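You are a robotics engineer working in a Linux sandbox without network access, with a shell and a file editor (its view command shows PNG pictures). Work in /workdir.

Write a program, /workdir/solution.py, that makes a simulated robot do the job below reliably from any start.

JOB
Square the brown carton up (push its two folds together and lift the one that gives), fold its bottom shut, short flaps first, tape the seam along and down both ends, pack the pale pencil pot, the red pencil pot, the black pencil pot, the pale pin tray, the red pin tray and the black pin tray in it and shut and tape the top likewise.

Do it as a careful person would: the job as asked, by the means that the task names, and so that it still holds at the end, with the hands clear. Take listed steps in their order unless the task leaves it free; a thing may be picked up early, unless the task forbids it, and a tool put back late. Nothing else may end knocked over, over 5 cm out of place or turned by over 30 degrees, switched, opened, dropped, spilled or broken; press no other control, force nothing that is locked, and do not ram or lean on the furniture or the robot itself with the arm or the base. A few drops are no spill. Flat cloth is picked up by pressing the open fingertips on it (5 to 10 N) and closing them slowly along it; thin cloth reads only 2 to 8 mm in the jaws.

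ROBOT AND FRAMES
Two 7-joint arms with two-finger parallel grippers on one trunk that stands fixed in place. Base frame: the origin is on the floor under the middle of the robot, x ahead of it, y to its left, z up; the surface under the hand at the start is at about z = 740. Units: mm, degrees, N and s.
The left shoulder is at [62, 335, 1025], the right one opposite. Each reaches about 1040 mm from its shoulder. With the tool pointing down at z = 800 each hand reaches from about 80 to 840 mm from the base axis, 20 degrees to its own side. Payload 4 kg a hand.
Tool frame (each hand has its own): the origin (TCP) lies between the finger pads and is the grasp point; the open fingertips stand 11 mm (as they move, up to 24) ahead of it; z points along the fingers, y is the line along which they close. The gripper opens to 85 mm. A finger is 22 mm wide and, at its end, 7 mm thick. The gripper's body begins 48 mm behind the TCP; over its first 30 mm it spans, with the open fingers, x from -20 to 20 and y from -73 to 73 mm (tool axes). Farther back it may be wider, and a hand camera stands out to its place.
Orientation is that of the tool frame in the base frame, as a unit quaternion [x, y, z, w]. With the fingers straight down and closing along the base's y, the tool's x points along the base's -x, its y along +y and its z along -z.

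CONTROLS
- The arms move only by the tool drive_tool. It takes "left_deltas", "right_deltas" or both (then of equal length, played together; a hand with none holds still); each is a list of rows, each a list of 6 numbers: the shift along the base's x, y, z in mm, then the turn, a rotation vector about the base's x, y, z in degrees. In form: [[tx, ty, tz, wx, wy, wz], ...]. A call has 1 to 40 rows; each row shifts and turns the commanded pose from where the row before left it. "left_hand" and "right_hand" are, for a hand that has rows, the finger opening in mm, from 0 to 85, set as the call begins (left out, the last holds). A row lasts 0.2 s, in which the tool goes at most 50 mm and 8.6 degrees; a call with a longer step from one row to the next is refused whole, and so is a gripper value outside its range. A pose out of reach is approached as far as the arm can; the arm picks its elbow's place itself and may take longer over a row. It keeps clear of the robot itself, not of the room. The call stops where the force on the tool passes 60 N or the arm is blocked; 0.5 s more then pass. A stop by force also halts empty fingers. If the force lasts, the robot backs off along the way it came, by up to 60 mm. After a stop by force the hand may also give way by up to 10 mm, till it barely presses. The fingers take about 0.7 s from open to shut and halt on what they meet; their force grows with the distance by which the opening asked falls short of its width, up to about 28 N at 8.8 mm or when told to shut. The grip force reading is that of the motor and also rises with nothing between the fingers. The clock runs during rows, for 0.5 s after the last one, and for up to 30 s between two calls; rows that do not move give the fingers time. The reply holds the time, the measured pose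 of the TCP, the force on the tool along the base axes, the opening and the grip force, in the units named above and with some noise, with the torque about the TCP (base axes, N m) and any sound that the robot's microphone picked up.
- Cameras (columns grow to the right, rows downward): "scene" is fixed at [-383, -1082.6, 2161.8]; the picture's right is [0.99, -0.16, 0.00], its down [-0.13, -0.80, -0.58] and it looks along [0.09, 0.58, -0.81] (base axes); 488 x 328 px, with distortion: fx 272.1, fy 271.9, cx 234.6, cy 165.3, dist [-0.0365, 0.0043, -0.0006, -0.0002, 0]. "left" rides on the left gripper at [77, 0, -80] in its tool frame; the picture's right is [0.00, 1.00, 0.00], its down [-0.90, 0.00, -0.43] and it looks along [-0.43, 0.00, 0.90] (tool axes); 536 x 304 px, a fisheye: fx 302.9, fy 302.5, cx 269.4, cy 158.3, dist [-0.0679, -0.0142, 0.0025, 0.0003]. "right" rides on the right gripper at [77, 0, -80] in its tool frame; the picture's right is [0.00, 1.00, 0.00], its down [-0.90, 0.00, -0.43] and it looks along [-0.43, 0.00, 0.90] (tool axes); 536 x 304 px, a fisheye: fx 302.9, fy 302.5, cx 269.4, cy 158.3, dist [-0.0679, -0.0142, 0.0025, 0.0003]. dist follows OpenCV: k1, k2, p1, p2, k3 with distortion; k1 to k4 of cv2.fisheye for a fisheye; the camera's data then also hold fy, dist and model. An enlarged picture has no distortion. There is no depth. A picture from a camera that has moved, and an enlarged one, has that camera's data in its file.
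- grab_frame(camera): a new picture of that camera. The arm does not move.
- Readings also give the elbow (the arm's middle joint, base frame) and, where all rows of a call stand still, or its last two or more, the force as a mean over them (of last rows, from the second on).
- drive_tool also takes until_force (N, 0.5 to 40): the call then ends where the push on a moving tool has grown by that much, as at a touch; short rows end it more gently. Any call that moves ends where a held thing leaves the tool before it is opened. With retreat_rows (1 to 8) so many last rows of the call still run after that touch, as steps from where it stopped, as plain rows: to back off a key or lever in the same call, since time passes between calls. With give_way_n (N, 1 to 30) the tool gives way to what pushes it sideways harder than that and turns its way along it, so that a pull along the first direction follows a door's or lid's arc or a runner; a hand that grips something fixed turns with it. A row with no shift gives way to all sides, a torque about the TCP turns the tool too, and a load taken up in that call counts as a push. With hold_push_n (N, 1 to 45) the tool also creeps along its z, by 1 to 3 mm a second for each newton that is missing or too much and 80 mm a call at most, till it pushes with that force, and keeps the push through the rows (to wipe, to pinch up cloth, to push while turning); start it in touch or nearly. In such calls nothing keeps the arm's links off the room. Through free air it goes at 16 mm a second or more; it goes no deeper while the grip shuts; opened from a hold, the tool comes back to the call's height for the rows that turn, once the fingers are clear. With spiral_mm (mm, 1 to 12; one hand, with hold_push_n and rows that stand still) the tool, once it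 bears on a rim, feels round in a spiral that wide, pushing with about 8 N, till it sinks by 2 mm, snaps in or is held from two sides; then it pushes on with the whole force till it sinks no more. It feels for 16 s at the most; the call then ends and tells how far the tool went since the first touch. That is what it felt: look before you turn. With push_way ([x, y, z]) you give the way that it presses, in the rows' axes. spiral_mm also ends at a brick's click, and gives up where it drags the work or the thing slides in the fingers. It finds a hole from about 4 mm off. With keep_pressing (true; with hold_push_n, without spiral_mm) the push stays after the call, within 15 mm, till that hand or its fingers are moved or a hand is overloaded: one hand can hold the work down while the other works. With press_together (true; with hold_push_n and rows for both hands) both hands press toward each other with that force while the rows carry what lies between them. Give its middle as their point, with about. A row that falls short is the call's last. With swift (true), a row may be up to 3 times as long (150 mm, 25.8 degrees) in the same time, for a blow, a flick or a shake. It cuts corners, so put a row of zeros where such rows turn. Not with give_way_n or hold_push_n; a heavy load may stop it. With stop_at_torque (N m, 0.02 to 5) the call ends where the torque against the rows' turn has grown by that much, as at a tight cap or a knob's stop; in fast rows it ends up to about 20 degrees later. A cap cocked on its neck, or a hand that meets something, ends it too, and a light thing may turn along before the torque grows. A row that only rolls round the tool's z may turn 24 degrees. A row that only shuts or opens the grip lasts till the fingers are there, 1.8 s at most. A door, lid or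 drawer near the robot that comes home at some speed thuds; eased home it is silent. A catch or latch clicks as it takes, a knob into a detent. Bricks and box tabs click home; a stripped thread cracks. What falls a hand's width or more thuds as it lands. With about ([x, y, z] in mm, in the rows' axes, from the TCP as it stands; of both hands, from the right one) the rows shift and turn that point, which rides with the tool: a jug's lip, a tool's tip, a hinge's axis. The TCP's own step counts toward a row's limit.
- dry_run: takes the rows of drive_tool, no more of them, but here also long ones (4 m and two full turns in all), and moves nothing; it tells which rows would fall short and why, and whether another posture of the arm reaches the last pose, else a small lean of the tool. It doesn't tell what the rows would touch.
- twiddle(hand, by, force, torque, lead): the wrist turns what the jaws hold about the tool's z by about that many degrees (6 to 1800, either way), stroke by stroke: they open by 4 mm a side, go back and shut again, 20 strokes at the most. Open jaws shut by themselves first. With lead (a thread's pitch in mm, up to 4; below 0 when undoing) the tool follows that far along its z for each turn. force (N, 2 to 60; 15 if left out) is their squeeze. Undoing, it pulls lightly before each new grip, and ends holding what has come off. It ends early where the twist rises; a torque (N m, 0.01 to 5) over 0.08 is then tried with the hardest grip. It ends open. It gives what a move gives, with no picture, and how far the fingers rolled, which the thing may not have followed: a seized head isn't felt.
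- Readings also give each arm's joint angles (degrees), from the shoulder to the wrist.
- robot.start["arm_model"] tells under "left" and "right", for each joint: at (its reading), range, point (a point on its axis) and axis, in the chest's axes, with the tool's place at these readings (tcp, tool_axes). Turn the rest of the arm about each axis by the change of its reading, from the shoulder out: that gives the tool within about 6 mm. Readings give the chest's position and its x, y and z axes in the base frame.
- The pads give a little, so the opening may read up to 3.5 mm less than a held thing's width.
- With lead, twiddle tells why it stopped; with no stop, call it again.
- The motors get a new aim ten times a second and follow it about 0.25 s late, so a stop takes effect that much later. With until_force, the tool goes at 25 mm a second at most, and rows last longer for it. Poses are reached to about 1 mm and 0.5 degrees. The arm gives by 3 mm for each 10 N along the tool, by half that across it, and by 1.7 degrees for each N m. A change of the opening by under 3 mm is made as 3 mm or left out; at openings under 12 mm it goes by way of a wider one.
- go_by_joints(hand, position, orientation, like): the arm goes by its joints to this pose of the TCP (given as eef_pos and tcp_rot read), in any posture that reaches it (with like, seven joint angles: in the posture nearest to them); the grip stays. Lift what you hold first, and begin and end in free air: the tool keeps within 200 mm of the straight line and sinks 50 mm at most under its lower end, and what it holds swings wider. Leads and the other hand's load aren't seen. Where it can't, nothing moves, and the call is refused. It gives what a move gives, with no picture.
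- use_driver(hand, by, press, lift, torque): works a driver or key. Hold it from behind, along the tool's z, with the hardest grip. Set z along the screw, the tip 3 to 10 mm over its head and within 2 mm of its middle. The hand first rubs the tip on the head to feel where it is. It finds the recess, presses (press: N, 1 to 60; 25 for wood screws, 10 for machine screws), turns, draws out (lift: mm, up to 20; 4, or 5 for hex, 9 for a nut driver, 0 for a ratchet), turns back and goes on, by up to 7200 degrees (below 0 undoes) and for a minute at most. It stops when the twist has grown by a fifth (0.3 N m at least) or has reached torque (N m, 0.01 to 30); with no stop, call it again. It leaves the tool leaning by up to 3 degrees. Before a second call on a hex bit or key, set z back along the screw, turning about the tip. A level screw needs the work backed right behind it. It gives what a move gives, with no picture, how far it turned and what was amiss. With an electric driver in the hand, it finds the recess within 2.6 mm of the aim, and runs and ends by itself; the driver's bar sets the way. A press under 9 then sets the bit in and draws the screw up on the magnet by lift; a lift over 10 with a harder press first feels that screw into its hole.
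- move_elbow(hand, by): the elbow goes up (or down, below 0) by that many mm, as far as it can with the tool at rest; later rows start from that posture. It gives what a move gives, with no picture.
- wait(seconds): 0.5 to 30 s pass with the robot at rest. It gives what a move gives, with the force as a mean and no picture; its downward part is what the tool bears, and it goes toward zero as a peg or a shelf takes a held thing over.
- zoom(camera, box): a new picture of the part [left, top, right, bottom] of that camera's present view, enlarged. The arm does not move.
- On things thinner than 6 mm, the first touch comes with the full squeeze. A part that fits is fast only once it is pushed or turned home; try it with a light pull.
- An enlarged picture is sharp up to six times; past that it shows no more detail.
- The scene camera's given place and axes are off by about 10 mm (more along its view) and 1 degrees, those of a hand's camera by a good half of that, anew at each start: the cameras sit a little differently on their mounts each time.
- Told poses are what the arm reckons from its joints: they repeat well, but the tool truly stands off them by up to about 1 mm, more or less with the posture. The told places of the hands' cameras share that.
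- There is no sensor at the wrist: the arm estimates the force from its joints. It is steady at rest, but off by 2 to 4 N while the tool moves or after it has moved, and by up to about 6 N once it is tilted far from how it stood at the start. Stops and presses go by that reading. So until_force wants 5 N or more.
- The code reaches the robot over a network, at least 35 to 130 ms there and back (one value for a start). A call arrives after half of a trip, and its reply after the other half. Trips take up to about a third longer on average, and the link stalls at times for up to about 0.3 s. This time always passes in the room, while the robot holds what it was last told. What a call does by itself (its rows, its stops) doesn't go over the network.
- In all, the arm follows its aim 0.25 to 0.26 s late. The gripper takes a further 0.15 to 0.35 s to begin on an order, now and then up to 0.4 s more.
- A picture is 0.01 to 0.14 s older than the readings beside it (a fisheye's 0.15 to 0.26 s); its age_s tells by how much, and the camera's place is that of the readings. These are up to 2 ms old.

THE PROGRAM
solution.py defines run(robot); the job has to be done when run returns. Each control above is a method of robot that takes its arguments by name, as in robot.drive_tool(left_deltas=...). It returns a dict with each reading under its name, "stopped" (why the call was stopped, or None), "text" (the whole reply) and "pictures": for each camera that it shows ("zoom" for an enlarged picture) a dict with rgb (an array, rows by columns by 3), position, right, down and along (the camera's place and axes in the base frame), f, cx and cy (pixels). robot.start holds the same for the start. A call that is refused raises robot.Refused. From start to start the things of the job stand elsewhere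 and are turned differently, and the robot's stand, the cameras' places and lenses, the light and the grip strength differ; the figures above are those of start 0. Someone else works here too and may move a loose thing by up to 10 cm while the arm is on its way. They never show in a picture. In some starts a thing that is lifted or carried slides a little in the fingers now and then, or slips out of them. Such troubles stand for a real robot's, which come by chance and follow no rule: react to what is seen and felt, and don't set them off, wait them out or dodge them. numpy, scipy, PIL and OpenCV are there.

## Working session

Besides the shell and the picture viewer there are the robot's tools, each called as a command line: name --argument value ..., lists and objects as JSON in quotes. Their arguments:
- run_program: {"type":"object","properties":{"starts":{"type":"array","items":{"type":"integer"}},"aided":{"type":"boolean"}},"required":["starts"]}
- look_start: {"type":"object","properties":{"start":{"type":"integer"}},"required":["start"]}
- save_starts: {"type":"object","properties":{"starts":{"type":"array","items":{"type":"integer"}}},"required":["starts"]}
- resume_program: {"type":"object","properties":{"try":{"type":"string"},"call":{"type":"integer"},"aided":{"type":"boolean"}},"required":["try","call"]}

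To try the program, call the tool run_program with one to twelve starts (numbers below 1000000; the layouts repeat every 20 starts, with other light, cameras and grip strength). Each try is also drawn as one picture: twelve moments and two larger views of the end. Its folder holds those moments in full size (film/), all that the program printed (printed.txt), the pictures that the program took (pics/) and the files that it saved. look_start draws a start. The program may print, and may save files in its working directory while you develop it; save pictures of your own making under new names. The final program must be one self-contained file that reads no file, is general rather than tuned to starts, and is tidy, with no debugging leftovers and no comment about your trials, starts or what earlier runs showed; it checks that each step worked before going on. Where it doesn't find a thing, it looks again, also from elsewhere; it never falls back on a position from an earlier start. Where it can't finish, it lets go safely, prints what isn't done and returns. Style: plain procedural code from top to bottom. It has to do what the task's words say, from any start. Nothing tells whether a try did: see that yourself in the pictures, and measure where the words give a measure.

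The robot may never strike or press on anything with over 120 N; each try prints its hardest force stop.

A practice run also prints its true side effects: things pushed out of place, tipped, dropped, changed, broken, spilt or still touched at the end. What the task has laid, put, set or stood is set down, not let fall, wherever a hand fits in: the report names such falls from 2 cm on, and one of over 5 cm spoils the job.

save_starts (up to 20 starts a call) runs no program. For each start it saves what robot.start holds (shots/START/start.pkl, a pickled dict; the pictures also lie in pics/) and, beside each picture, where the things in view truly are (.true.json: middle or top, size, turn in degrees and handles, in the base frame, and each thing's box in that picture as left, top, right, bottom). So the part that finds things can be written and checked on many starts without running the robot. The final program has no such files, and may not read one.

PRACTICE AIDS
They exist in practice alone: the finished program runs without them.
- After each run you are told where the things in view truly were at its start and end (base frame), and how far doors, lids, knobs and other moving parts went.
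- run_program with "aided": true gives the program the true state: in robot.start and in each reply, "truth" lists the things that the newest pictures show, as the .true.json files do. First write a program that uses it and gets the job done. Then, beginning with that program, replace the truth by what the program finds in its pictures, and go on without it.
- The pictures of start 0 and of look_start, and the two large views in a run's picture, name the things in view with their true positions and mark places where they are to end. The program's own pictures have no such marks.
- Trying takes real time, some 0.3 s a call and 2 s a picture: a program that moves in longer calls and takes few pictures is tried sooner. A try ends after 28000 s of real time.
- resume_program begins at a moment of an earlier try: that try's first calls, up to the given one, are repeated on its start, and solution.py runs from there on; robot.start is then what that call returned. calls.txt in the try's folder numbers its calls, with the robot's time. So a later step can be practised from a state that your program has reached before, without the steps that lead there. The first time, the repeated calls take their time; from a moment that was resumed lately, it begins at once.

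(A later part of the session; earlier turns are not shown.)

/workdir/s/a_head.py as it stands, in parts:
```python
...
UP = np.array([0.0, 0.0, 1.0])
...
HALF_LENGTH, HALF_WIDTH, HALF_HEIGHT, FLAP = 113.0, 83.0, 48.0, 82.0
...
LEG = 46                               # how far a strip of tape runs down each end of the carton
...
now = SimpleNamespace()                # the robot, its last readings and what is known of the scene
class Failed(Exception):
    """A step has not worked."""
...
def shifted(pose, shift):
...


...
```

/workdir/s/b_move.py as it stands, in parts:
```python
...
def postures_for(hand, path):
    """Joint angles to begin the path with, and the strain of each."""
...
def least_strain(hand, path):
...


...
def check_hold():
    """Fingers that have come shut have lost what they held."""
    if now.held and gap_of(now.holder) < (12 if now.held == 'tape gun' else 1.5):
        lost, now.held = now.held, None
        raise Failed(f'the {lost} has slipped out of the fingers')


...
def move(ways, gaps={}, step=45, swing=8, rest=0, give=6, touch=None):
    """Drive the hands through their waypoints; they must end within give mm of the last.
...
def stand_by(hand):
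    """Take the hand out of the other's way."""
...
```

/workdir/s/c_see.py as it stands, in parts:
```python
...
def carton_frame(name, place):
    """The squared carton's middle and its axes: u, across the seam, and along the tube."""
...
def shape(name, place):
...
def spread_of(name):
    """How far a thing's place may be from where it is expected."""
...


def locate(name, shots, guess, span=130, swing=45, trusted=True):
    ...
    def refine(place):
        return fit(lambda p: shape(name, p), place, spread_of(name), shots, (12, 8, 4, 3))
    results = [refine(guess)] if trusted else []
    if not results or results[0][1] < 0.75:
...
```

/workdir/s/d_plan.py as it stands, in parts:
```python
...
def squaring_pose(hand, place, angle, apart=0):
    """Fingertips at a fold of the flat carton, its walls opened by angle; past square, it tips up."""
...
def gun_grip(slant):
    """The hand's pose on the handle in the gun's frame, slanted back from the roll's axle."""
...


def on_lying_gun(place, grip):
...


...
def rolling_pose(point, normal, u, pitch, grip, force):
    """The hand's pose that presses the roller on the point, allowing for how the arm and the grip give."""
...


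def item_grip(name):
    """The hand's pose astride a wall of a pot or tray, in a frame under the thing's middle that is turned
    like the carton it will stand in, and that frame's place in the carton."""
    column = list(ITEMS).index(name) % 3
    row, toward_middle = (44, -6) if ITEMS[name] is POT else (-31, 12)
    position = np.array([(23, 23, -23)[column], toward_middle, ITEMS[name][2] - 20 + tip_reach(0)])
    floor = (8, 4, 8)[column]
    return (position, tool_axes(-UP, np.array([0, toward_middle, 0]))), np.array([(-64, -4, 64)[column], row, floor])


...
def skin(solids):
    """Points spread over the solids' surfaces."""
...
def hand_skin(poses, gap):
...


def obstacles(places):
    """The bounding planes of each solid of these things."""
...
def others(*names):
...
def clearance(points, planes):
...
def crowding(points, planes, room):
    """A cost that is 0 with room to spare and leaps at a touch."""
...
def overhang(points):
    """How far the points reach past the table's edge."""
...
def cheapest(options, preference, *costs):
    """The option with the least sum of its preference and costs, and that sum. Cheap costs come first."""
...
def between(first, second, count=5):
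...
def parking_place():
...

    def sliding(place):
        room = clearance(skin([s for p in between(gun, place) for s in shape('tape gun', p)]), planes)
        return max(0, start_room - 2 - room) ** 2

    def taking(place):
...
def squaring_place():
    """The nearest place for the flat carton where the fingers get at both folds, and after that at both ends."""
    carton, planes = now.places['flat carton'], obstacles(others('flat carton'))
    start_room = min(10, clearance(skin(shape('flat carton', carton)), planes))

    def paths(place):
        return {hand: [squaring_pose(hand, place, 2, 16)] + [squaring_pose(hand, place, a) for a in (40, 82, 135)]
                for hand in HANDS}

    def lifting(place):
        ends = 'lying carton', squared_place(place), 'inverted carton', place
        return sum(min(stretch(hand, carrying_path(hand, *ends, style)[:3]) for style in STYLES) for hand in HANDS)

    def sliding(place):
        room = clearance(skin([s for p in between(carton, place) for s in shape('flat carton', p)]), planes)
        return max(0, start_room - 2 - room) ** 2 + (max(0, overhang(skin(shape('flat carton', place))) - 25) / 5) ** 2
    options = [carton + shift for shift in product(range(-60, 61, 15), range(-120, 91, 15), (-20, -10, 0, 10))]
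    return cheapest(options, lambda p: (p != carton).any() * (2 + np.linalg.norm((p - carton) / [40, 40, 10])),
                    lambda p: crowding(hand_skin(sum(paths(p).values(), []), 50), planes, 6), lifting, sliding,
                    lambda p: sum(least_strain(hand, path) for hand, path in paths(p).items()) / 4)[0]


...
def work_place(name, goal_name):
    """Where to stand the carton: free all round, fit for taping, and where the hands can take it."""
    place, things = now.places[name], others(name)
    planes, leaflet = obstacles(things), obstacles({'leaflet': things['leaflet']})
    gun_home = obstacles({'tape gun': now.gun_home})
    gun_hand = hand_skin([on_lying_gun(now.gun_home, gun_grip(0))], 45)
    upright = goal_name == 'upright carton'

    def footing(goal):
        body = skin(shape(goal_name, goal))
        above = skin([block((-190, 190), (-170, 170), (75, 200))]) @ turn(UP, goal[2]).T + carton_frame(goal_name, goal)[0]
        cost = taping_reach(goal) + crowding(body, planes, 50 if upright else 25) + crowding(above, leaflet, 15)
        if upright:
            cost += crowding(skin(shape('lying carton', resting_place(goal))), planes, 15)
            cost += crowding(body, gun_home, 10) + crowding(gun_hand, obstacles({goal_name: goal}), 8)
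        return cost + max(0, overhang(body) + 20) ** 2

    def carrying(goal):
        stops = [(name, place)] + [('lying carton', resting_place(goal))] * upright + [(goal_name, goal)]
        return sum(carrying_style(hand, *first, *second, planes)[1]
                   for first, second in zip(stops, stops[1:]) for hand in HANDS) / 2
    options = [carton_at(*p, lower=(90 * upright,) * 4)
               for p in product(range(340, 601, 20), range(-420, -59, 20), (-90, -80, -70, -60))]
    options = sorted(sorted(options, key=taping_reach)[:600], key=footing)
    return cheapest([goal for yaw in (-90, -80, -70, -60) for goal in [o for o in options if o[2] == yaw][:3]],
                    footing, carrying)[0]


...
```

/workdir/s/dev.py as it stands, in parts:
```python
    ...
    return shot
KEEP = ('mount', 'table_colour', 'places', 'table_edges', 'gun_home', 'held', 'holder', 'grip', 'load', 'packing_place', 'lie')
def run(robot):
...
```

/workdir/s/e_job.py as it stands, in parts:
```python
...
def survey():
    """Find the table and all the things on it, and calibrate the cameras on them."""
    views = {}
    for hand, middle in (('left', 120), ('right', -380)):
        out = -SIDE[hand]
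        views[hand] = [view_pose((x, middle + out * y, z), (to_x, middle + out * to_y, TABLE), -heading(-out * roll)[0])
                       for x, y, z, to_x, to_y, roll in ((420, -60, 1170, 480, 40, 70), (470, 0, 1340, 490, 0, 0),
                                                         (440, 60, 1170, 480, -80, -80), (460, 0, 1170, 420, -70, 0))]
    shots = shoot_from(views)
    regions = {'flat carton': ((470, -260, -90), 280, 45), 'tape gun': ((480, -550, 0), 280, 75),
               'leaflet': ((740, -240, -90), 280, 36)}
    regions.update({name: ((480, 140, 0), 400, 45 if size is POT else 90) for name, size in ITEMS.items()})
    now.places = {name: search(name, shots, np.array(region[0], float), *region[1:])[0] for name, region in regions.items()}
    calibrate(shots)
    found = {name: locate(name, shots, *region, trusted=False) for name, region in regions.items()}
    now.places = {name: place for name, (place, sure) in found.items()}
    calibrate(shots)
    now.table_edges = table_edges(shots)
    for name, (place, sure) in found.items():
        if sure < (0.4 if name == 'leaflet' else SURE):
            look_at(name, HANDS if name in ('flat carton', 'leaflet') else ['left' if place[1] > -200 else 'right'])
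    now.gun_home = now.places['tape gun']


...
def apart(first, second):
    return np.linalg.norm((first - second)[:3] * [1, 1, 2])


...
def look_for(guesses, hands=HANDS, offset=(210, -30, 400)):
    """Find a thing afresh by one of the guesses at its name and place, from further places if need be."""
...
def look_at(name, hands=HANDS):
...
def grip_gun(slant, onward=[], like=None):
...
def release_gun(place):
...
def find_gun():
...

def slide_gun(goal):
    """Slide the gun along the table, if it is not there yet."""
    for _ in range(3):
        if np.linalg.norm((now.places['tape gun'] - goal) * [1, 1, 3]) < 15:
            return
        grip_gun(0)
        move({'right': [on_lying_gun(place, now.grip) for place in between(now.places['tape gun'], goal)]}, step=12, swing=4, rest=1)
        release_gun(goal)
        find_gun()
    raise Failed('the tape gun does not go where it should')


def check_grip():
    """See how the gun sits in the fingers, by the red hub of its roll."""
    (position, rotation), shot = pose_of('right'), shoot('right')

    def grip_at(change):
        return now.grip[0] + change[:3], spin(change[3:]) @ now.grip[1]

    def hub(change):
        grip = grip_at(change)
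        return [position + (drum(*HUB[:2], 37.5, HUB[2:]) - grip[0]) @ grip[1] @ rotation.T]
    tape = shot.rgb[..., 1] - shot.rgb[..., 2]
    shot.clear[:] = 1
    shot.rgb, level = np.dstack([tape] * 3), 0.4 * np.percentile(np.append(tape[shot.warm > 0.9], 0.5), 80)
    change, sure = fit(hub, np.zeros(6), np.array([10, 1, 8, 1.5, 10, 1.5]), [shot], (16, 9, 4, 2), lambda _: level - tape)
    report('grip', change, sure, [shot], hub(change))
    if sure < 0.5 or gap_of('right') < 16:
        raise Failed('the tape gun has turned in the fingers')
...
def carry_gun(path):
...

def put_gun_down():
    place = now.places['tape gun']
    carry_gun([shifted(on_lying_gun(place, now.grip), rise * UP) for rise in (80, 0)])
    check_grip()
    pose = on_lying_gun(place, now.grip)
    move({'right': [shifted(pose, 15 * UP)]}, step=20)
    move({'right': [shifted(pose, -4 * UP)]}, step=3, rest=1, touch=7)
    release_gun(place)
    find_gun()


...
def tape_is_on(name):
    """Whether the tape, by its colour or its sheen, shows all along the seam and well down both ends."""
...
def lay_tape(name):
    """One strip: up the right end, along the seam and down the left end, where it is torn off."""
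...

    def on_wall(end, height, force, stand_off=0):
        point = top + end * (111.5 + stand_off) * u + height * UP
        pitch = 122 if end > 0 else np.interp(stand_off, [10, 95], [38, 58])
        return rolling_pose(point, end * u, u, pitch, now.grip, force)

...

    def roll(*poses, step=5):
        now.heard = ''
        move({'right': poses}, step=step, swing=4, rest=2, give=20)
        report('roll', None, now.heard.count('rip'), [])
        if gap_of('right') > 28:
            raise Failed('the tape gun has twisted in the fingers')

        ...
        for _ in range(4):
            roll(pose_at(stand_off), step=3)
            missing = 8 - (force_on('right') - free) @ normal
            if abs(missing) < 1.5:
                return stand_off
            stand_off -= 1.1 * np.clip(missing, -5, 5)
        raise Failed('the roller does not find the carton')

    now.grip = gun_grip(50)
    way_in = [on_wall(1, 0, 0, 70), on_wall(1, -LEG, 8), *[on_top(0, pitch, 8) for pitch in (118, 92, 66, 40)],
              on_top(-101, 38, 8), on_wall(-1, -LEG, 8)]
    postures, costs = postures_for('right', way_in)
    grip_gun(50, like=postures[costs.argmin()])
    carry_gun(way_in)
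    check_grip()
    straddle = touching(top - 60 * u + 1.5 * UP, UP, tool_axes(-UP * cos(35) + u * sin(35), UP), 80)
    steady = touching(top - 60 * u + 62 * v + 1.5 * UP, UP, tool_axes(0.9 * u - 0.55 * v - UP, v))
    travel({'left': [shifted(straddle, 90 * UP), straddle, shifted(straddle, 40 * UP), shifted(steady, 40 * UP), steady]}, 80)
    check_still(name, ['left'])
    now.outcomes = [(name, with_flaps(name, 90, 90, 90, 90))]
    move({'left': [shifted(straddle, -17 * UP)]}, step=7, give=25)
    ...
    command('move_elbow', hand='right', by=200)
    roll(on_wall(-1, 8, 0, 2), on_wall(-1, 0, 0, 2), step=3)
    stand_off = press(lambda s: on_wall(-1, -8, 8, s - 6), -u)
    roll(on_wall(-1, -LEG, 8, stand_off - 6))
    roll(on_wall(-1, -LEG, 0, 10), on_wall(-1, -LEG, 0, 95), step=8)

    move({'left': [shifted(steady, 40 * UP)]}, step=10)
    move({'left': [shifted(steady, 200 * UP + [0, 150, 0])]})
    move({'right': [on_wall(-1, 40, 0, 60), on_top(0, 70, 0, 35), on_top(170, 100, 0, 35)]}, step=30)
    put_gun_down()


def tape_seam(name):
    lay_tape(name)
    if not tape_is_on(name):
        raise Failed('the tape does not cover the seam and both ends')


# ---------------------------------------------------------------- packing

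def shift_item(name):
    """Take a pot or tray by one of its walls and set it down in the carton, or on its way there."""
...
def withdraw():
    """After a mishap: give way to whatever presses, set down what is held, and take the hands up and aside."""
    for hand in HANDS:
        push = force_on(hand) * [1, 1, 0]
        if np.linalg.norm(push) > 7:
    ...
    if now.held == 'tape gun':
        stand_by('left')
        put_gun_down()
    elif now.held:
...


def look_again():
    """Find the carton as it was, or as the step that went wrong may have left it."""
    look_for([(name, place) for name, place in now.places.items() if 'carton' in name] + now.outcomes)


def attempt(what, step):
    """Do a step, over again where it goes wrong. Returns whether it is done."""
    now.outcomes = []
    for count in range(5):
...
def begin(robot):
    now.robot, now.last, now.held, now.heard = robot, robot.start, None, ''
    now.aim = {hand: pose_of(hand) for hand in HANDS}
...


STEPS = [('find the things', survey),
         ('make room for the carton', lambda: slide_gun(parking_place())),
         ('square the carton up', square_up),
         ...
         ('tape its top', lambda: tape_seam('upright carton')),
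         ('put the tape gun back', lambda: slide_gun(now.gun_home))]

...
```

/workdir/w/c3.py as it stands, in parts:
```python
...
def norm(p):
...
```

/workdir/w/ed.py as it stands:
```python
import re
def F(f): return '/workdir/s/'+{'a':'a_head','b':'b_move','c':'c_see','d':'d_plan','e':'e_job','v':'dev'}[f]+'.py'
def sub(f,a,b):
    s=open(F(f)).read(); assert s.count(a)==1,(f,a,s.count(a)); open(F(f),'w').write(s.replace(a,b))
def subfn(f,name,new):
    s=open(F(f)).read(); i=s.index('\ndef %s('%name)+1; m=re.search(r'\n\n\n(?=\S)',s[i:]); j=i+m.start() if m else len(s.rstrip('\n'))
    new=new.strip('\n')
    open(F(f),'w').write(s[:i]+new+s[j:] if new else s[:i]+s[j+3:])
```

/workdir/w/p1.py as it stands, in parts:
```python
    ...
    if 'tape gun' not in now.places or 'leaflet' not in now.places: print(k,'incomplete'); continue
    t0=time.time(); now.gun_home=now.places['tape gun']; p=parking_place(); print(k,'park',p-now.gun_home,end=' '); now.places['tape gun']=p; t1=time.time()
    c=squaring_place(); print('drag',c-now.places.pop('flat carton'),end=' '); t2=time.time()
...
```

View /workdir/w/m.png

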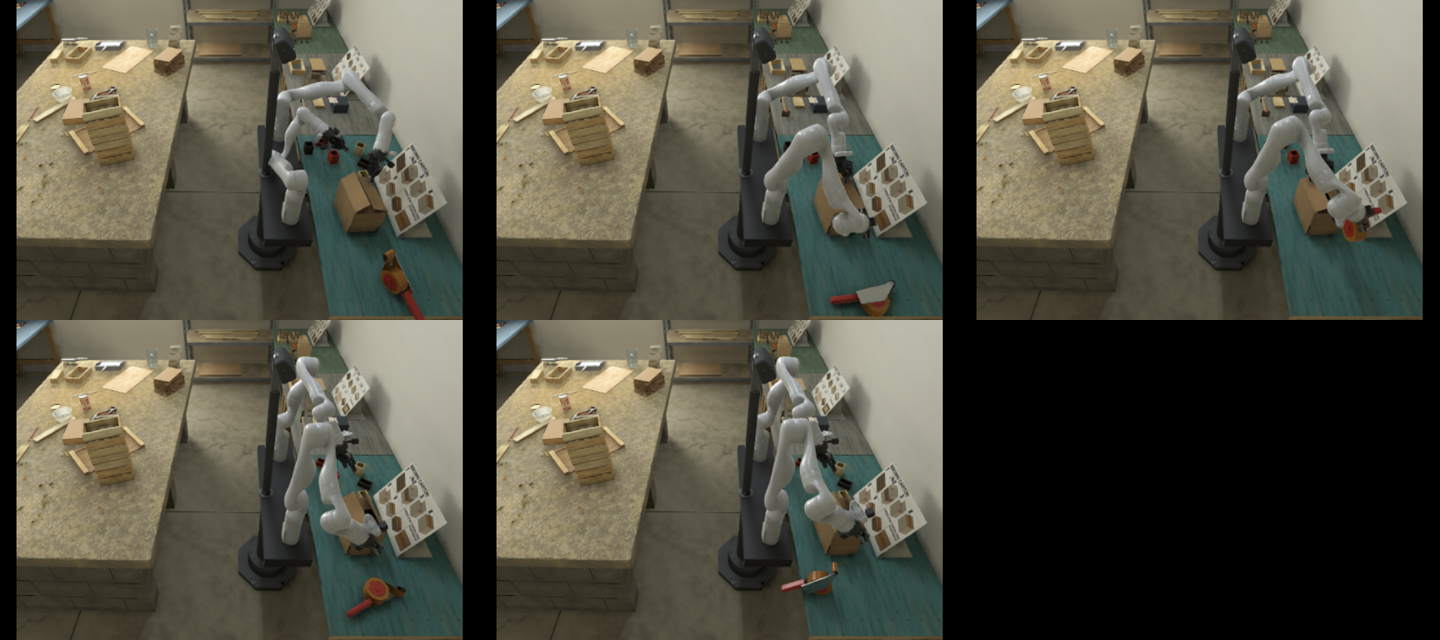

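```bash
cd /workdir/w; cat > e1.py <<'E'
from ed import *
sub('d','''def item_grip(name):''','''def roller_on_wall(top, u, grip, end, height, force, stand_off=0):
    point = top + end * (111.5 + stand_off) * u + height * UP
    return rolling_pose(point, end * u, u, 122 if end > 0 else np.interp(stand_off, [10, 95], [38, 58]), grip, force)


def roller_on_top(top, u, grip, along, pitch, force, stand_off=0):
    return rolling_pose(top + along * u + (2.5 + stand_off) * UP, UP, u, pitch, grip, force)


def taping_path(name, place):
    """The right hand's way, roughly, as it lays a strip of tape."""
    middle, axes = carton_frame(name, place)
    work = middle + HALF_HEIGHT * UP, axes[:, 0], gun_grip(50)
    return [roller_on_wall(*work, 1, 0, 0, 70), roller_on_wall(*work, 1, -LEG, 8),
            *[roller_on_top(*work, 0, pitch, 8) for pitch in (118, 92, 66, 40)],
            roller_on_top(*work, -101, 38, 8), roller_on_wall(*work, -1, -LEG, 8)]


def item_grip(name):''')
subfn('d','parking_place','''
def sliding(name, goal):
    """A cost for coming too near other things while sliding to goal."""
    place, planes = now.places[name], obstacles(others(name))
    room = min(12, clearance(skin(shape(name, place)), planes)) - 2
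    return max(0, room - clearance(skin([s for p in between(place, goal, 9) for s in shape(name, p)]), planes)) ** 2


def handy_place(in_the_way=lambda place: 0):
    """The nearest place to slide the gun to, where it is easy to take up."""
    gun, planes = now.places['tape gun'], obstacles(others('tape gun'))

    def footing(place):
        body, pose = skin(shape('tape gun', place)), on_lying_gun(place, gun_grip(50))
        return (max(0, overhang(body) + 15) / 4) ** 2 + crowding(np.vstack([body, hand_skin([pose], 45)]), planes, 25)

    def taking(place):
        pose = on_lying_gun(place, gun_grip(50))
        return least_strain('right', [shifted(pose, 320 * UP), pose]) / 2
    options = [gun] + [np.r_[gun[:2] + (x, y), yaw] for x in range(-120, 161, 40) for y in range(-200, 161, 40)
                       for yaw in (np.clip(gun[2], -25, 45), 0, 15, 30)]
    return cheapest(options, lambda p: (p != gun).any() * (1.5 + np.linalg.norm((p - gun) / [150, 150, 60])),
                    in_the_way, footing, lambda p: sliding('tape gun', p), taking)[0]


def parking_place():
    """A handy place for the gun that leaves room for the carton."""
    at_fold = hand_skin([squaring_pose('right', now.places['flat carton'], 2, 45)], 50)
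    return handy_place(lambda place: (max(0, np.vstack(shape('tape gun', place))[:, 1].max() + 480) / 25) ** 2
                       + crowding(at_fold, obstacles({'tape gun': place}), 10))
''')
sub('d','''    start_room = min(10, clearance(skin(shape('flat carton', carton)), planes))
''','')
sub('d','''    def sliding(place):
        room = clearance(skin([s for p in between(carton, place) for s in shape('flat carton', p)]), planes)
        return max(0, start_room - 2 - room) ** 2 + (max(0, overhang(skin(shape('flat carton', place))) - 25) / 5) ** 2
''','''    def dragging(place):
        return sliding('flat carton', place) + (max(0, overhang(skin(shape('flat carton', place))) - 25) / 5) ** 2
''')
sub('d',"planes, 6), lifting, sliding,","planes, 6), lifting, dragging,")
sub('d','''                    footing, carrying)[0]''','''                    footing, lambda goal: least_strain('right', taping_path(goal_name, goal)) / 3, carrying)[0]''')
sub('d',"o[2] == yaw][:3]]","o[2] == yaw][:4]]")
subfn('e','slide_gun','''
def slide_gun(goal):
    """Slide the gun along the table, if it is not there yet."""
    for _ in range(3):
        if apart(now.places['tape gun'], goal) < 12:
            return
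        grip_gun(0, [on_lying_gun(place, gun_grip(0)) for place in between(now.places['tape gun'], goal)])
        move({'right': [on_lying_gun(place, now.grip) for place in between(now.places['tape gun'], goal)]},
             step=12, swing=4, rest=1)
        release_gun(goal)
        find_gun()
    raise Failed('the tape gun does not go where it should')


def bring_gun(goal):
    """Get the gun to goal: slide it where the way is free, else carry it."""
    now.places['tape gun'][2] = (now.places['tape gun'][2] + 180) % 360 - 180
    if sliding('tape gun', goal):
        slide_gun(handy_place())
        grip_gun(50)
        put_gun_down(goal)
    slide_gun(goal)


def park_gun():
    now.gun_parking = parking_place()
    slide_gun(now.gun_parking)
''')
sub('e',"    now.places['tape gun'][2] = (now.places['tape gun'][2] + 180) % 360 - 180\n","")
sub('c',"""        return fit(lambda p: shape(name, p), place, spread_of(name), shots, (12, 8, 4, 3))
""","""        place, sure = fit(lambda p: shape(name, p), place, spread_of(name), shots, (12, 8, 4, 3))
        place[2] = (place[2] + 180) % 360 - 180
        return place, sure
""")
sub('e',"""    return np.linalg.norm((first - second)[:3] * [1, 1, 2])""","""    return np.linalg.norm([*(first - second)[:2], 2 * ((first[2] - second[2] + 180) % 360 - 180)])""")
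sub('e','''def put_gun_down():
    place = now.places['tape gun']
''','''def put_gun_down(place):
''')
s=open(F('e')).read()
i=s.index("    def on_wall(end, height"); j=s.index("    def roll(*poses")
s=s[:i]+'''    def on_wall(*where):
        return roller_on_wall(top, u, now.grip, *where)

    def on_top(*where):
        return roller_on_top(top, u, now.grip, *where)

'''+s[j:]
i=s.index("    now.grip = gun_grip(50)\n    way_in"); j=s.index("    grip_gun(50, like")
s=s[:i]+'''    way_in = taping_path(name, now.places[name])
    postures, costs = postures_for('right', way_in)
    if apart(now.places['tape gun'], now.gun_parking) > 30:
        slide_gun(handy_place())
'''+s[j:]
open(F('e'),'w').write(s)
sub('e','''    move({'right': [on_wall(-1, 40, 0, 60), on_top(0, 70, 0, 35), on_top(170, 100, 0, 35)]}, step=30)
    put_gun_down()
''','''    move({'right': [on_wall(-1, 50, 0, 70)]}, step=25)
    carry_gun([on_top(170, 100, 0, 35)])
    put_gun_down(now.gun_parking)
''')
subfn('e','tape_seam','''
def tape_seam(name):
    if not (now.outcomes and tape_is_on(name)):
        lay_tape(name)
        if not tape_is_on(name):
            raise Failed('the tape does not cover the seam and both ends')
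    if apart(now.places['tape gun'], now.gun_parking) > 30:
        bring_gun(now.gun_parking)
''')
sub('e','''        stand_by('left')
        put_gun_down()''','''        stand_by('left')
        put_gun_down(now.gun_parking)''')
sub('e',"('make room for the carton', lambda: slide_gun(parking_place())),","('make room for the carton', park_gun),")
sub('e',"lambda: slide_gun(now.gun_home))]","lambda: bring_gun(now.gun_home))]")
sub('e',"    now.gun_home = now.places['tape gun']","    now.gun_home = now.gun_parking = now.places['tape gun']")
sub('b','''        lost, now.held = now.held, None
        raise Failed(f'the {lost} has slipped out of the fingers')''','''        now.lost, now.held = now.held, None
        raise Failed(f'the {now.lost} has slipped out of the fingers')''')
subfn('e','look_again','''
def look_again():
    """Find the carton as it was, or as the step that went wrong may have left it, and what has been lost."""
    look_for([(name, place) for name, place in now.places.items() if 'carton' in name] + now.outcomes)
    if now.lost:
        look_at(now.lost, ['right'] if now.lost == 'tape gun' else [now.holder])
        now.lost = None
''')
sub('e',"now.robot, now.last, now.held, now.heard = robot, robot.start, None, ''","now.robot, now.last, now.held, now.lost, now.heard = robot, robot.start, None, None, ''")
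sub('v',"'gun_home',","'gun_home', 'gun_parking',")
E
python3 e1.py; sed -i "s/now.places\['tape gun'\]=p;/now.places['tape gun']=p; now.places['tape gun']=p;/" p1.py; time python3 p1.py 4 9 13 11 14 5; cd ..; MISHAPS=6 python3 w/mk.py 18
```

```text
4 park [  0. -40.  16.] drag [ 15. -15.  10.] inv [ 460. -280.  -70.] 0 [6. 2.] up [ 360. -340.  -90.] 2 [1. 0. 1. 1.] room 80 49 R4 L0R1 L0R1 R3 R3 R3  t [ 2.  2.  9. 21.  5.]
9 park [   0. -160.    1.] drag [ 30. -30.   0.] inv [ 420. -340.  -80.] 0 [2. 1.] up [ 440. -220.  -70.] 3 [1. 1. 3. 1.] room 114 16 L2 R2 L1R1 R1 R2 L0R1  t [ 2.  2.  8. 10.  3.]
13 park [  40. -160.   23.] drag [  0. -30.  10.] inv [ 420. -340.  -80.] 0 [7. 1.] up [ 480. -180.  -60.] 3 [1. 2. 3. 2.] room 86 14 L1 L0R1 L0R1 R1 R1 L1R0  t [ 2.  2.  9. 14.  5.]
11 park [0. 0. 0.] drag [0. 0. 0.] inv [ 420. -340.  -80.] 0 [0. 1.] up [ 440. -320.  -80.] 0 [1. 1. 2. 1.] room 68 160 R1 R1 R1 R1 R0 R1  t [ 0.  0. 10. 18.  3.]
14 park [0. 0. 0.] drag [0. 0. 0.] inv [ 420. -340.  -80.] 0 [0. 1.] up [ 420. -320.  -80.] 0 [1. 1. 1. 5.] room 48 86 R3 R1 R2 R1 R1 R4  t [ 0.  0.  8. 20.  4.]
5 park [  0. -80.  20.] drag [30.  0.  0.] inv [ 440. -280.  -70.] 0 [2. 2.] up [ 420. -260.  -70.] 2 [1. 1. 2. 1.] room 72 19 L0R1 L0R1 R5 R2 R1 L0R1  t [ 3.  1.  8. 23.  5.]
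real	3m20.815s
user	3m19.806s
sys	0m0.856s
```

run_program --starts '[11,12,14,13,9,3]' --aided true

```text
start 11: the program ran to its end; ended at 985 s after 390 calls; force stops 0; side effects: none; picture: runs/071_start11/film.png
truly, at the start (base frame, mm): brown carton middle [414.0, -228.0, 742.0], turned -99.0 degrees; pale pencil pot middle [227.0, 113.0, 775.0], turned 98.0 degrees; brown carton inside top [372.0, -221.0, 823.0], turned -99.0 degrees; red pencil pot middle [459.0, 10.0, 775.0], turned 152.0 degrees; black pencil pot middle [535.0, 145.0, 775.0], turned 62.0 degrees; pale pin tray middle [418.0, 167.0, 757.0], turned 126.0 degrees; red pin tray middle [247.0, -26.0, 757.0], turned -104.0 degrees; black pin tray middle [574.0, -9.0, 757.0], turned -3.0 degrees; brown carton left top flap middle [503.0, -213.0, 748.0], turned to 0.0 degrees (shut 90.0, open 0.0); brown carton front top flap middle [501.0, -243.0, 742.0], turned to 0.0 degrees (shut 90.0, open 0.0); brown carton left wall middle [419.0, -199.0, 748.0], turned to 2.0 degrees (shut 90.0, open 0.0); brown carton back top flap middle [475.0, -401.0, 751.0], turned to 0.0 degrees (shut 90.0, open 0.0); brown carton back wall middle [388.0, -386.0, 751.0], turned to 178.0 degrees (shut 90.0, open 0.0); leaflet middle [707.0, -335.0, 873.0], turned -90.0 degrees; brown carton left bottom flap middle [335.0, -185.0, 748.0], turned to 0.0 degrees (shut 90.0, open 0.0); brown carton front bottom flap middle [326.0, -214.0, 742.0], turned to 0.0 degrees (shut 90.0, open 0.0)
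truly, at the end (base frame, mm): brown carton middle [524.0, -307.0, 790.0], turned -80.0 degrees; red tape gun middle [393.0, -671.0, 769.0], turned 9.0 degrees; label feeder middle [549.0, 570.0, 777.0], turned -90.0 degrees; brown carton right top flap middle [455.0, -392.0, 834.0], turned to 90.0 degrees (shut 90.0, open 0.0); brown carton right wall middle [462.0, -432.0, 790.0], turned to 89.6 degrees (shut 90.0, open 0.0)
truly, parts that move: brown carton left top flap turns from 90 (shut) to 0 (open) degrees: 0 at the start, 0 to 94.6 on the way, 90 at the end; brown carton front top flap turns from 90 (shut) to 0 (open) degrees: 0 at the start, -39.6 to 90.3 on the way, 90.3 at the end; brown carton left wall turns from 90 (shut) to 0 (open) degrees: 2 at the start, 2 to 135 on the way, 89.6 at the end; brown carton back top flap turns from 90 (shut) to 0 (open) degrees: 0 at the start, -37.7 to 90.5 on the way, 90.1 at the end; brown carton back wall turns from 90 (shut) to 0 (open) degrees: 178 at the start, 45 to 178 on the way, 90.4 at the end; brown carton left bottom flap turns from 90 (shut) to 0 (open) degrees: 0 at the start, 0 to 94 on the way, 89.7 at the end; brown carton front bottom flap turns from 90 (shut) to 0 (open) degrees: 0 at the start, 0 to 90.5 on the way, 90 at the end; brown carton back bottom flap turns from 90 (shut) to 0 (open) degrees: 0 at the start, -3 to 90.3 on the way, 90 at the end
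DONE 985.1

start 12: the program ran to its end; ended at 1244 s after 486 calls; force stops 0; side effects: pk tray2 is still touched; picture: runs/071_start12/film.png
truly, at the start (base frame, mm): brown carton middle [423.0, -205.0, 742.0], turned -90.0 degrees; pale pencil pot middle [300.0, 170.0, 775.0], turned -51.0 degrees; brown carton inside top [381.0, -205.0, 823.0], turned -90.0 degrees; red pencil pot middle [420.0, 203.0, 775.0], turned -122.0 degrees; black pencil pot middle [630.0, 108.0, 775.0], turned 86.0 degrees; pale pin tray middle [282.0, 19.0, 757.0], turned -173.0 degrees; red pin tray middle [406.0, -4.0, 757.0], turned 29.0 degrees; black pin tray middle [638.0, 0.0, 757.0], turned -55.0 degrees; brown carton back wall middle [423.0, -365.0, 751.0], turned to 178.0 degrees (shut 90.0, open 0.0); brown carton back top flap middle [512.0, -365.0, 751.0], turned to 0.0 degrees (shut 90.0, open 0.0); brown carton left wall middle [423.0, -175.0, 748.0], turned to 2.0 degrees (shut 90.0, open 0.0); brown carton front top flap middle [512.0, -205.0, 742.0], turned to 0.0 degrees (shut 90.0, open 0.0); brown carton left top flap middle [508.0, -175.0, 748.0], turned to 0.0 degrees (shut 90.0, open 0.0); brown carton back bottom flap middle [334.0, -365.0, 751.0], turned to 0.0 degrees (shut 90.0, open 0.0); brown carton front bottom flap middle [334.0, -205.0, 742.0], turned to 0.0 degrees (shut 90.0, open 0.0); brown carton left bottom flap middle [338.0, -175.0, 748.0], turned to 0.0 degrees (shut 90.0, open 0.0)
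truly, at the end (base frame, mm): brown carton middle [536.0, -324.0, 790.0], turned -79.0 degrees; pale pencil pot middle [482.0, -269.0, 782.0], turned -78.0 degrees; brown carton inside top [456.0, -340.0, 748.0], turned -79.0 degrees; red pencil pot middle [497.0, -329.0, 780.0], turned -79.0 degrees; black pencil pot middle [505.0, -403.0, 782.0], turned 8.0 degrees; pale pin tray middle [414.0, -286.0, 764.0], turned -169.0 degrees; red pin tray middle [426.0, -345.0, 761.0], turned 12.0 degrees; black pin tray middle [440.0, -411.0, 834.0], turned -169.0 degrees; brown carton right top flap middle [478.0, -451.0, 875.0], turned to -0.6 degrees (shut 90.0, open 0.0); brown carton back top flap middle [366.0, -360.0, 877.0], turned to -14.9 degrees (shut 90.0, open 0.0); brown carton right wall middle [478.0, -451.0, 790.0], turned to 89.0 degrees (shut 90.0, open 0.0); brown carton back wall middle [376.0, -358.0, 790.0], turned to 91.0 degrees (shut 90.0, open 0.0); brown carton right bottom flap middle [469.0, -411.0, 745.0], turned to 89.7 degrees (shut 90.0, open 0.0); brown carton back bottom flap middle [416.0, -350.0, 742.0], turned to 90.0 degrees (shut 90.0, open 0.0); brown carton front top flap middle [549.0, -321.0, 877.0], turned to -18.7 degrees (shut 90.0, open 0.0); brown carton front bottom flap middle [496.0, -332.0, 742.0], turned to 90.0 degrees (shut 90.0, open 0.0)
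truly, parts that move: brown carton back wall turns from 90 (shut) to 0 (open) degrees: 178 at the start, 45.2 to 178 on the way, 91 at the end; brown carton back top flap turns from 90 (shut) to 0 (open) degrees: 0 at the start, -35.1 to 2.8 on the way, -14.9 at the end; brown carton left wall turns from 90 (shut) to 0 (open) degrees: 2 at the start, 2 to 134.8 on the way, 89 at the end; brown carton front top flap turns from 90 (shut) to 0 (open) degrees: 0 at the start, -42.3 to 1.8 on the way, -18.7 at the end; brown carton left top flap turns from 90 (shut) to 0 (open) degrees: 0 at the start, 0 to 0 on the way, 0 at the end; brown carton back bottom flap turns from 90 (shut) to 0 (open) degrees: 0 at the start, -2.1 to 90.3 on the way, 90 at the end; brown carton front bottom flap turns from 90 (shut) to 0 (open) degrees: 0 at the start, 0 to 90.4 on the way, 90 at the end; brown carton left bottom flap turns from 90 (shut) to 0 (open) degrees: 0 at the start, 0 to 93.8 on the way, 89.7 at the end
294 tape_seam:1456>lay_tape:1431>press:1410 the roller does not find the carton
940 pack:1501>shift_item:1492 the black pin tray does not go down into its place
1018 pack:1501>shift_item:1492 the black pin tray does not go down into its place
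1094 pack:1501>shift_item:1492 the black pin tray does not go down into its place
1169 pack:1501>shift_item:1492 the black pin tray does not go down into its place
1244 pack:1501>shift_item:1492 the black pin tray does not go down into its place
1244 print:1643>mishap:1641

start 14: the program ran to its end; ended at 1060 s after 414 calls; force stops 0; side effects: none; picture: runs/071_start14/film.png
truly, at the start (base frame, mm): brown carton middle [365.0, -180.0, 742.0], turned -98.0 degrees; pale pencil pot middle [258.0, 233.0, 775.0], turned 136.0 degrees; brown carton inside top [324.0, -173.0, 823.0], turned -98.0 degrees; red pencil pot middle [450.0, 117.0, 775.0], turned -104.0 degrees; black pencil pot middle [346.0, 183.0, 775.0], turned -20.0 degrees; pale pin tray middle [253.0, 109.0, 757.0], turned 95.0 degrees; red pin tray middle [434.0, 5.0, 757.0], turned -104.0 degrees; black pin tray middle [455.0, 245.0, 757.0], turned 73.0 degrees; brown carton left top flap middle [454.0, -162.0, 748.0], turned to 0.0 degrees (shut 90.0, open 0.0); brown carton left wall middle [370.0, -150.0, 748.0], turned to 2.0 degrees (shut 90.0, open 0.0); brown carton front top flap middle [453.0, -193.0, 742.0], turned to 0.0 degrees (shut 90.0, open 0.0); leaflet middle [653.0, -150.0, 873.0], turned -87.0 degrees; brown carton left bottom flap middle [286.0, -137.0, 748.0], turned to 0.0 degrees (shut 90.0, open 0.0); brown carton back top flap middle [430.0, -351.0, 751.0], turned to 0.0 degrees (shut 90.0, open 0.0); brown carton front bottom flap middle [277.0, -166.0, 742.0], turned to 0.0 degrees (shut 90.0, open 0.0); brown carton back wall middle [342.0, -338.0, 751.0], turned to 178.0 degrees (shut 90.0, open 0.0)
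truly, at the end (base frame, mm): brown carton middle [511.0, -302.0, 790.0], turned -80.0 degrees; paper label middle [496.0, 670.0, 816.0], turned -90.0 degrees; peen hammer middle [278.0, 662.0, 788.0], turned -90.0 degrees; label feeder middle [549.0, 670.0, 777.0], turned -90.0 degrees; red tape gun middle [484.0, -583.0, 769.0], turned 21.0 degrees; brown carton right top flap middle [443.0, -388.0, 834.0], turned to 90.0 degrees (shut 90.0, open 0.0); brown carton right wall middle [450.0, -428.0, 790.0], turned to 89.1 degrees (shut 90.0, open 0.0)
truly, parts that move: brown carton left top flap turns from 90 (shut) to 0 (open) degrees: 0 at the start, 0 to 93.5 on the way, 90 at the end; brown carton left wall turns from 90 (shut) to 0 (open) degrees: 2 at the start, 2 to 133.6 on the way, 89.1 at the end; brown carton front top flap turns from 90 (shut) to 0 (open) degrees: 0 at the start, -34.5 to 90.3 on the way, 90.3 at the end; brown carton left bottom flap turns from 90 (shut) to 0 (open) degrees: 0 at the start, 0 to 94 on the way, 89.7 at the end; brown carton back top flap turns from 90 (shut) to 0 (open) degrees: 0 at the start, -40.7 to 90.4 on the way, 90.2 at the end; brown carton front bottom flap turns from 90 (shut) to 0 (open) degrees: 0 at the start, 0 to 90.4 on the way, 90 at the end; brown carton back wall turns from 90 (shut) to 0 (open) degrees: 178 at the start, 46.4 to 178 on the way, 90.9 at the end; brown carton back bottom flap turns from 90 (shut) to 0 (open) degrees: 0 at the start, -3.7 to 90.3 on the way, 90 at the end
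676 pack:1501>shift_item:1480 the pale pin tray is no longer under the hand
DONE 1059.6

start 13: the program ran to its end; ended at 1172 s after 491 calls; force stops 0; side effects: none; picture: runs/071_start13/film.png
truly, at the start (base frame, mm): brown carton middle [369.0, -77.0, 742.0], turned -78.0 degrees; pale pencil pot middle [414.0, 231.0, 775.0], turned 64.0 degrees; brown carton inside top [328.0, -86.0, 823.0], turned -78.0 degrees; red pencil pot middle [601.0, 334.0, 775.0], turned -49.0 degrees; black pencil pot middle [516.0, 229.0, 775.0], turned 90.0 degrees; pale pin tray middle [350.0, 115.0, 757.0], turned -107.0 degrees; red pin tray middle [477.0, 131.0, 757.0], turned -136.0 degrees; black pin tray middle [638.0, 198.0, 757.0], turned -10.0 degrees; brown carton left top flap middle [445.0, -30.0, 748.0], turned to 0.0 degrees (shut 90.0, open 0.0); brown carton front top flap middle [456.0, -59.0, 742.0], turned to 0.0 degrees (shut 90.0, open 0.0); brown carton back top flap middle [490.0, -215.0, 751.0], turned to 0.0 degrees (shut 90.0, open 0.0); brown carton left wall middle [362.0, -48.0, 748.0], turned to 2.0 degrees (shut 90.0, open 0.0); brown carton back wall middle [403.0, -234.0, 751.0], turned to 178.0 degrees (shut 90.0, open 0.0); brown carton left bottom flap middle [279.0, -66.0, 748.0], turned to 0.0 degrees (shut 90.0, open 0.0); brown carton front bottom flap middle [282.0, -96.0, 742.0], turned to 0.0 degrees (shut 90.0, open 0.0); brown carton back bottom flap middle [316.0, -253.0, 751.0], turned to 0.0 degrees (shut 90.0, open 0.0)
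truly, at the end (base frame, mm): brown carton middle [559.0, -136.0, 790.0], turned -60.0 degrees; peen hammer middle [328.0, 762.0, 788.0], turned -90.0 degrees; paper label middle [546.0, 770.0, 816.0], turned -90.0 degrees; label feeder middle [599.0, 770.0, 777.0], turned -90.0 degrees
truly, parts that move: brown carton left top flap turns from 90 (shut) to 0 (open) degrees: 0 at the start, 0 to 93.6 on the way, 89.9 at the end; brown carton front top flap turns from 90 (shut) to 0 (open) degrees: 0 at the start, -36.4 to 90.3 on the way, 90.2 at the end; brown carton back top flap turns from 90 (shut) to 0 (open) degrees: 0 at the start, -40.3 to 90.4 on the way, 90.2 at the end; brown carton left wall turns from 90 (shut) to 0 (open) degrees: 2 at the start, 2 to 134.3 on the way, 88.8 at the end; brown carton back wall turns from 90 (shut) to 0 (open) degrees: 178 at the start, 45.7 to 178 on the way, 91.2 at the end; brown carton left bottom flap turns from 90 (shut) to 0 (open) degrees: 0 at the start, 0 to 93.7 on the way, 89.7 at the end; brown carton front bottom flap turns from 90 (shut) to 0 (open) degrees: 0 at the start, 0 to 90.4 on the way, 90 at the end; brown carton back bottom flap turns from 90 (shut) to 0 (open) degrees: 0 at the start, -3.2 to 90.3 on the way, 90 at the end
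DONE 1171.9

start 9: the program ran to its end; ended at 1120 s after 460 calls; force stops 0; side effects: none; picture: runs/071_start9/film.png
truly, at the start (base frame, mm): brown carton middle [408.0, -76.0, 742.0], turned -70.0 degrees; pale pencil pot middle [529.0, 251.0, 775.0], turned -121.0 degrees; brown carton inside top [368.0, -91.0, 823.0], turned -70.0 degrees; red pencil pot middle [541.0, 158.0, 775.0], turned -42.0 degrees; black pencil pot middle [695.0, 231.0, 775.0], turned -80.0 degrees; pale pin tray middle [349.0, 112.0, 757.0], turned 173.0 degrees; red pin tray middle [361.0, 202.0, 757.0], turned -169.0 degrees; black pin tray middle [451.0, 362.0, 757.0], turned 76.0 degrees; brown carton back wall middle [462.0, -227.0, 751.0], turned to 178.0 degrees (shut 90.0, open 0.0); brown carton left wall middle [398.0, -48.0, 748.0], turned to 2.0 degrees (shut 90.0, open 0.0); brown carton left top flap middle [478.0, -19.0, 748.0], turned to 0.0 degrees (shut 90.0, open 0.0); brown carton back top flap middle [545.0, -197.0, 751.0], turned to 0.0 degrees (shut 90.0, open 0.0); brown carton front top flap middle [491.0, -46.0, 742.0], turned to 0.0 degrees (shut 90.0, open 0.0); brown carton left bottom flap middle [318.0, -77.0, 748.0], turned to 0.0 degrees (shut 90.0, open 0.0); brown carton back bottom flap middle [378.0, -257.0, 751.0], turned to 0.0 degrees (shut 90.0, open 0.0); brown carton front bottom flap middle [324.0, -106.0, 742.0], turned to 0.0 degrees (shut 90.0, open 0.0)
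truly, at the end (base frame, mm): brown carton middle [510.0, -195.0, 790.0], turned -70.0 degrees; peen hammer middle [378.0, 762.0, 788.0], turned -90.0 degrees; paper label middle [596.0, 770.0, 816.0], turned -90.0 degrees
truly, parts that move: brown carton back wall turns from 90 (shut) to 0 (open) degrees: 178 at the start, 45.9 to 178 on the way, 92 at the end; brown carton left wall turns from 90 (shut) to 0 (open) degrees: 2 at the start, 2 to 134.1 on the way, 88 at the end; brown carton left top flap turns from 90 (shut) to 0 (open) degrees: 0 at the start, 0 to 93.7 on the way, 89.9 at the end; brown carton back top flap turns from 90 (shut) to 0 (open) degrees: 0 at the start, -32.4 to 90.4 on the way, 90.1 at the end; brown carton front top flap turns from 90 (shut) to 0 (open) degrees: 0 at the start, -43.9 to 90.3 on the way, 90.2 at the end; brown carton left bottom flap turns from 90 (shut) to 0 (open) degrees: 0 at the start, 0 to 93.3 on the way, 89.7 at the end; brown carton back bottom flap turns from 90 (shut) to 0 (open) degrees: 0 at the start, -4.3 to 90.3 on the way, 90 at the end; brown carton front bottom flap turns from 90 (shut) to 0 (open) degrees: 0 at the start, 0 to 90.4 on the way, 90 at the end
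DONE 1119.7

start 3: the program ran to its end; ended at 906 s after 360 calls; force stops 1, the hardest at 60 N; side effects: none; picture: runs/071_start3/film.png
truly, at the start (base frame, mm): brown carton middle [373.0, -155.0, 742.0], turned -90.0 degrees; pale pencil pot middle [572.0, 179.0, 775.0], turned -32.0 degrees; brown carton inside top [331.0, -155.0, 823.0], turned -90.0 degrees; red pencil pot middle [383.0, 103.0, 775.0], turned -168.0 degrees; black pencil pot middle [235.0, 185.0, 775.0], turned 3.0 degrees; pale pin tray middle [545.0, -47.0, 757.0], turned -80.0 degrees; red pin tray middle [345.0, 256.0, 757.0], turned 152.0 degrees; black pin tray middle [581.0, 64.0, 757.0], turned 144.0 degrees; leaflet middle [707.0, -235.0, 873.0], turned -90.0 degrees; brown carton front top flap middle [462.0, -155.0, 742.0], turned to 0.0 degrees (shut 90.0, open 0.0); brown carton left top flap middle [458.0, -125.0, 748.0], turned to 0.0 degrees (shut 90.0, open 0.0); brown carton back top flap middle [462.0, -315.0, 751.0], turned to 0.0 degrees (shut 90.0, open 0.0); brown carton left wall middle [373.0, -125.0, 748.0], turned to 2.0 degrees (shut 90.0, open 0.0); brown carton back wall middle [373.0, -315.0, 751.0], turned to 178.0 degrees (shut 90.0, open 0.0); brown carton left bottom flap middle [288.0, -125.0, 748.0], turned to 0.0 degrees (shut 90.0, open 0.0); brown carton front bottom flap middle [284.0, -155.0, 742.0], turned to 0.0 degrees (shut 90.0, open 0.0)
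truly, at the end (base frame, mm): brown carton middle [533.0, -301.0, 790.0], turned -80.0 degrees; pale pencil pot middle [489.0, -245.0, 782.0], turned 100.0 degrees; brown carton inside top [453.0, -315.0, 748.0], turned -80.0 degrees; red pencil pot middle [407.0, -159.0, 775.0], turned -176.0 degrees; black pencil pot middle [235.0, 185.0, 775.0], turned 3.0 degrees; pale pin tray middle [545.0, -47.0, 757.0], turned -80.0 degrees; red pin tray middle [345.0, 256.0, 757.0], turned 152.0 degrees; black pin tray middle [581.0, 64.0, 757.0], turned 144.0 degrees; brown carton left top flap middle [434.0, -207.0, 875.0], turned to 0.1 degrees (shut 90.0, open 0.0); brown carton back top flap middle [360.0, -335.0, 877.0], turned to -18.8 degrees (shut 90.0, open 0.0); brown carton left wall middle [434.0, -207.0, 790.0], turned to 88.4 degrees (shut 90.0, open 0.0); brown carton front top flap middle [543.0, -300.0, 877.0], turned to -14.4 degrees (shut 90.0, open 0.0); brown carton left bottom flap middle [442.0, -247.0, 745.0], turned to 89.7 degrees (shut 90.0, open 0.0); brown carton back wall middle [373.0, -333.0, 790.0], turned to 91.6 degrees (shut 90.0, open 0.0); brown carton right top flap middle [472.0, -427.0, 875.0], turned to 0.4 degrees (shut 90.0, open 0.0); brown carton back bottom flap middle [413.0, -326.0, 742.0], turned to 90.0 degrees (shut 90.0, open 0.0)
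truly, parts that move: brown carton front top flap turns from 90 (shut) to 0 (open) degrees: 0 at the start, -34.4 to 1.6 on the way, -14.4 at the end; brown carton left top flap turns from 90 (shut) to 0 (open) degrees: 0 at the start, 0 to 0.1 on the way, 0.1 at the end; brown carton back top flap turns from 90 (shut) to 0 (open) degrees: 0 at the start, -42.3 to 2.8 on the way, -18.8 at the end; brown carton left wall turns from 90 (shut) to 0 (open) degrees: 2 at the start, 2 to 134 on the way, 88.4 at the end; brown carton back wall turns from 90 (shut) to 0 (open) degrees: 178 at the start, 46 to 178 on the way, 91.6 at the end; brown carton left bottom flap turns from 90 (shut) to 0 (open) degrees: 0 at the start, 0 to 94.3 on the way, 89.7 at the end; brown carton front bottom flap turns from 90 (shut) to 0 (open) degrees: 0 at the start, 0 to 90.4 on the way, 90 at the end; brown carton back bottom flap turns from 90 (shut) to 0 (open) degrees: 0 at the start, -4 to 90.3 on the way, 90 at the end
256 tape_seam:1456>lay_tape:1417>carry_gun:1202>move:281>check_hold:253 the tape gun has slipped out of the fingers
420 tape_seam:1456>lay_tape:1451>put_gun_down:1209>carry_gun:1204>travel:353>change_posture:336><genexpr>:336>go_by_joints:328>check_hold:253 the tape gun has slipped out of the fingers heard: thud
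779 pack:1501>shift_item:1483>move:281>check_hold:253 the red pencil pot has slipped out of the fingers heard: thud
816 look_again:1536>look_at:1090>look_for:1075>shoot_from:1010>travel:355>move:288 stopped in row 9 (left hand): the arm was blocked (hand on the other arm); the commanded pose is now the measu
860 look_again:1536>look_at:1090>look_for:1075>shoot_from:1010>travel:355>move:288 stopped in row 9 (left hand): the force on the tool passed its limit at 60 N (the readings are from after the 
906 look_again:1536>look_at:1090>look_for:1075>shoot_from:1010>travel:355>move:288 stopped in row 9 (left hand): the arm was blocked (hand on the other arm); the commanded pose is now the measu right hand out of reach, approached as far as the arm can: row 8 (row 8: the arm would meet the other arm; short by 6.0 mm and 0.0 degrees)
906 print:1643>mishap:1641  right hand out of reach, approached as far as the arm can: row 8 (row 8: the arm would meet the other arm; short by 6.0 mm and 0.0 degrees)
```

```bash
cd /workdir; for d in $(ls -d runs/071*); do echo $d $(stat -c '%y' $d/state01.txt $d/log.txt | cut -c12-19) $(grep -c REFUSED $d/trace.txt); done
```

```text
runs/071_start11 22:26:25 22:49:38 21
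runs/071_start12 22:26:59 22:53:33 13
runs/071_start13 22:26:22 22:53:41 27
runs/071_start14 22:26:58 22:50:23 24
runs/071_start3 22:26:31 22:45:51 12
runs/071_start9 22:26:26 22:52:56 23
```

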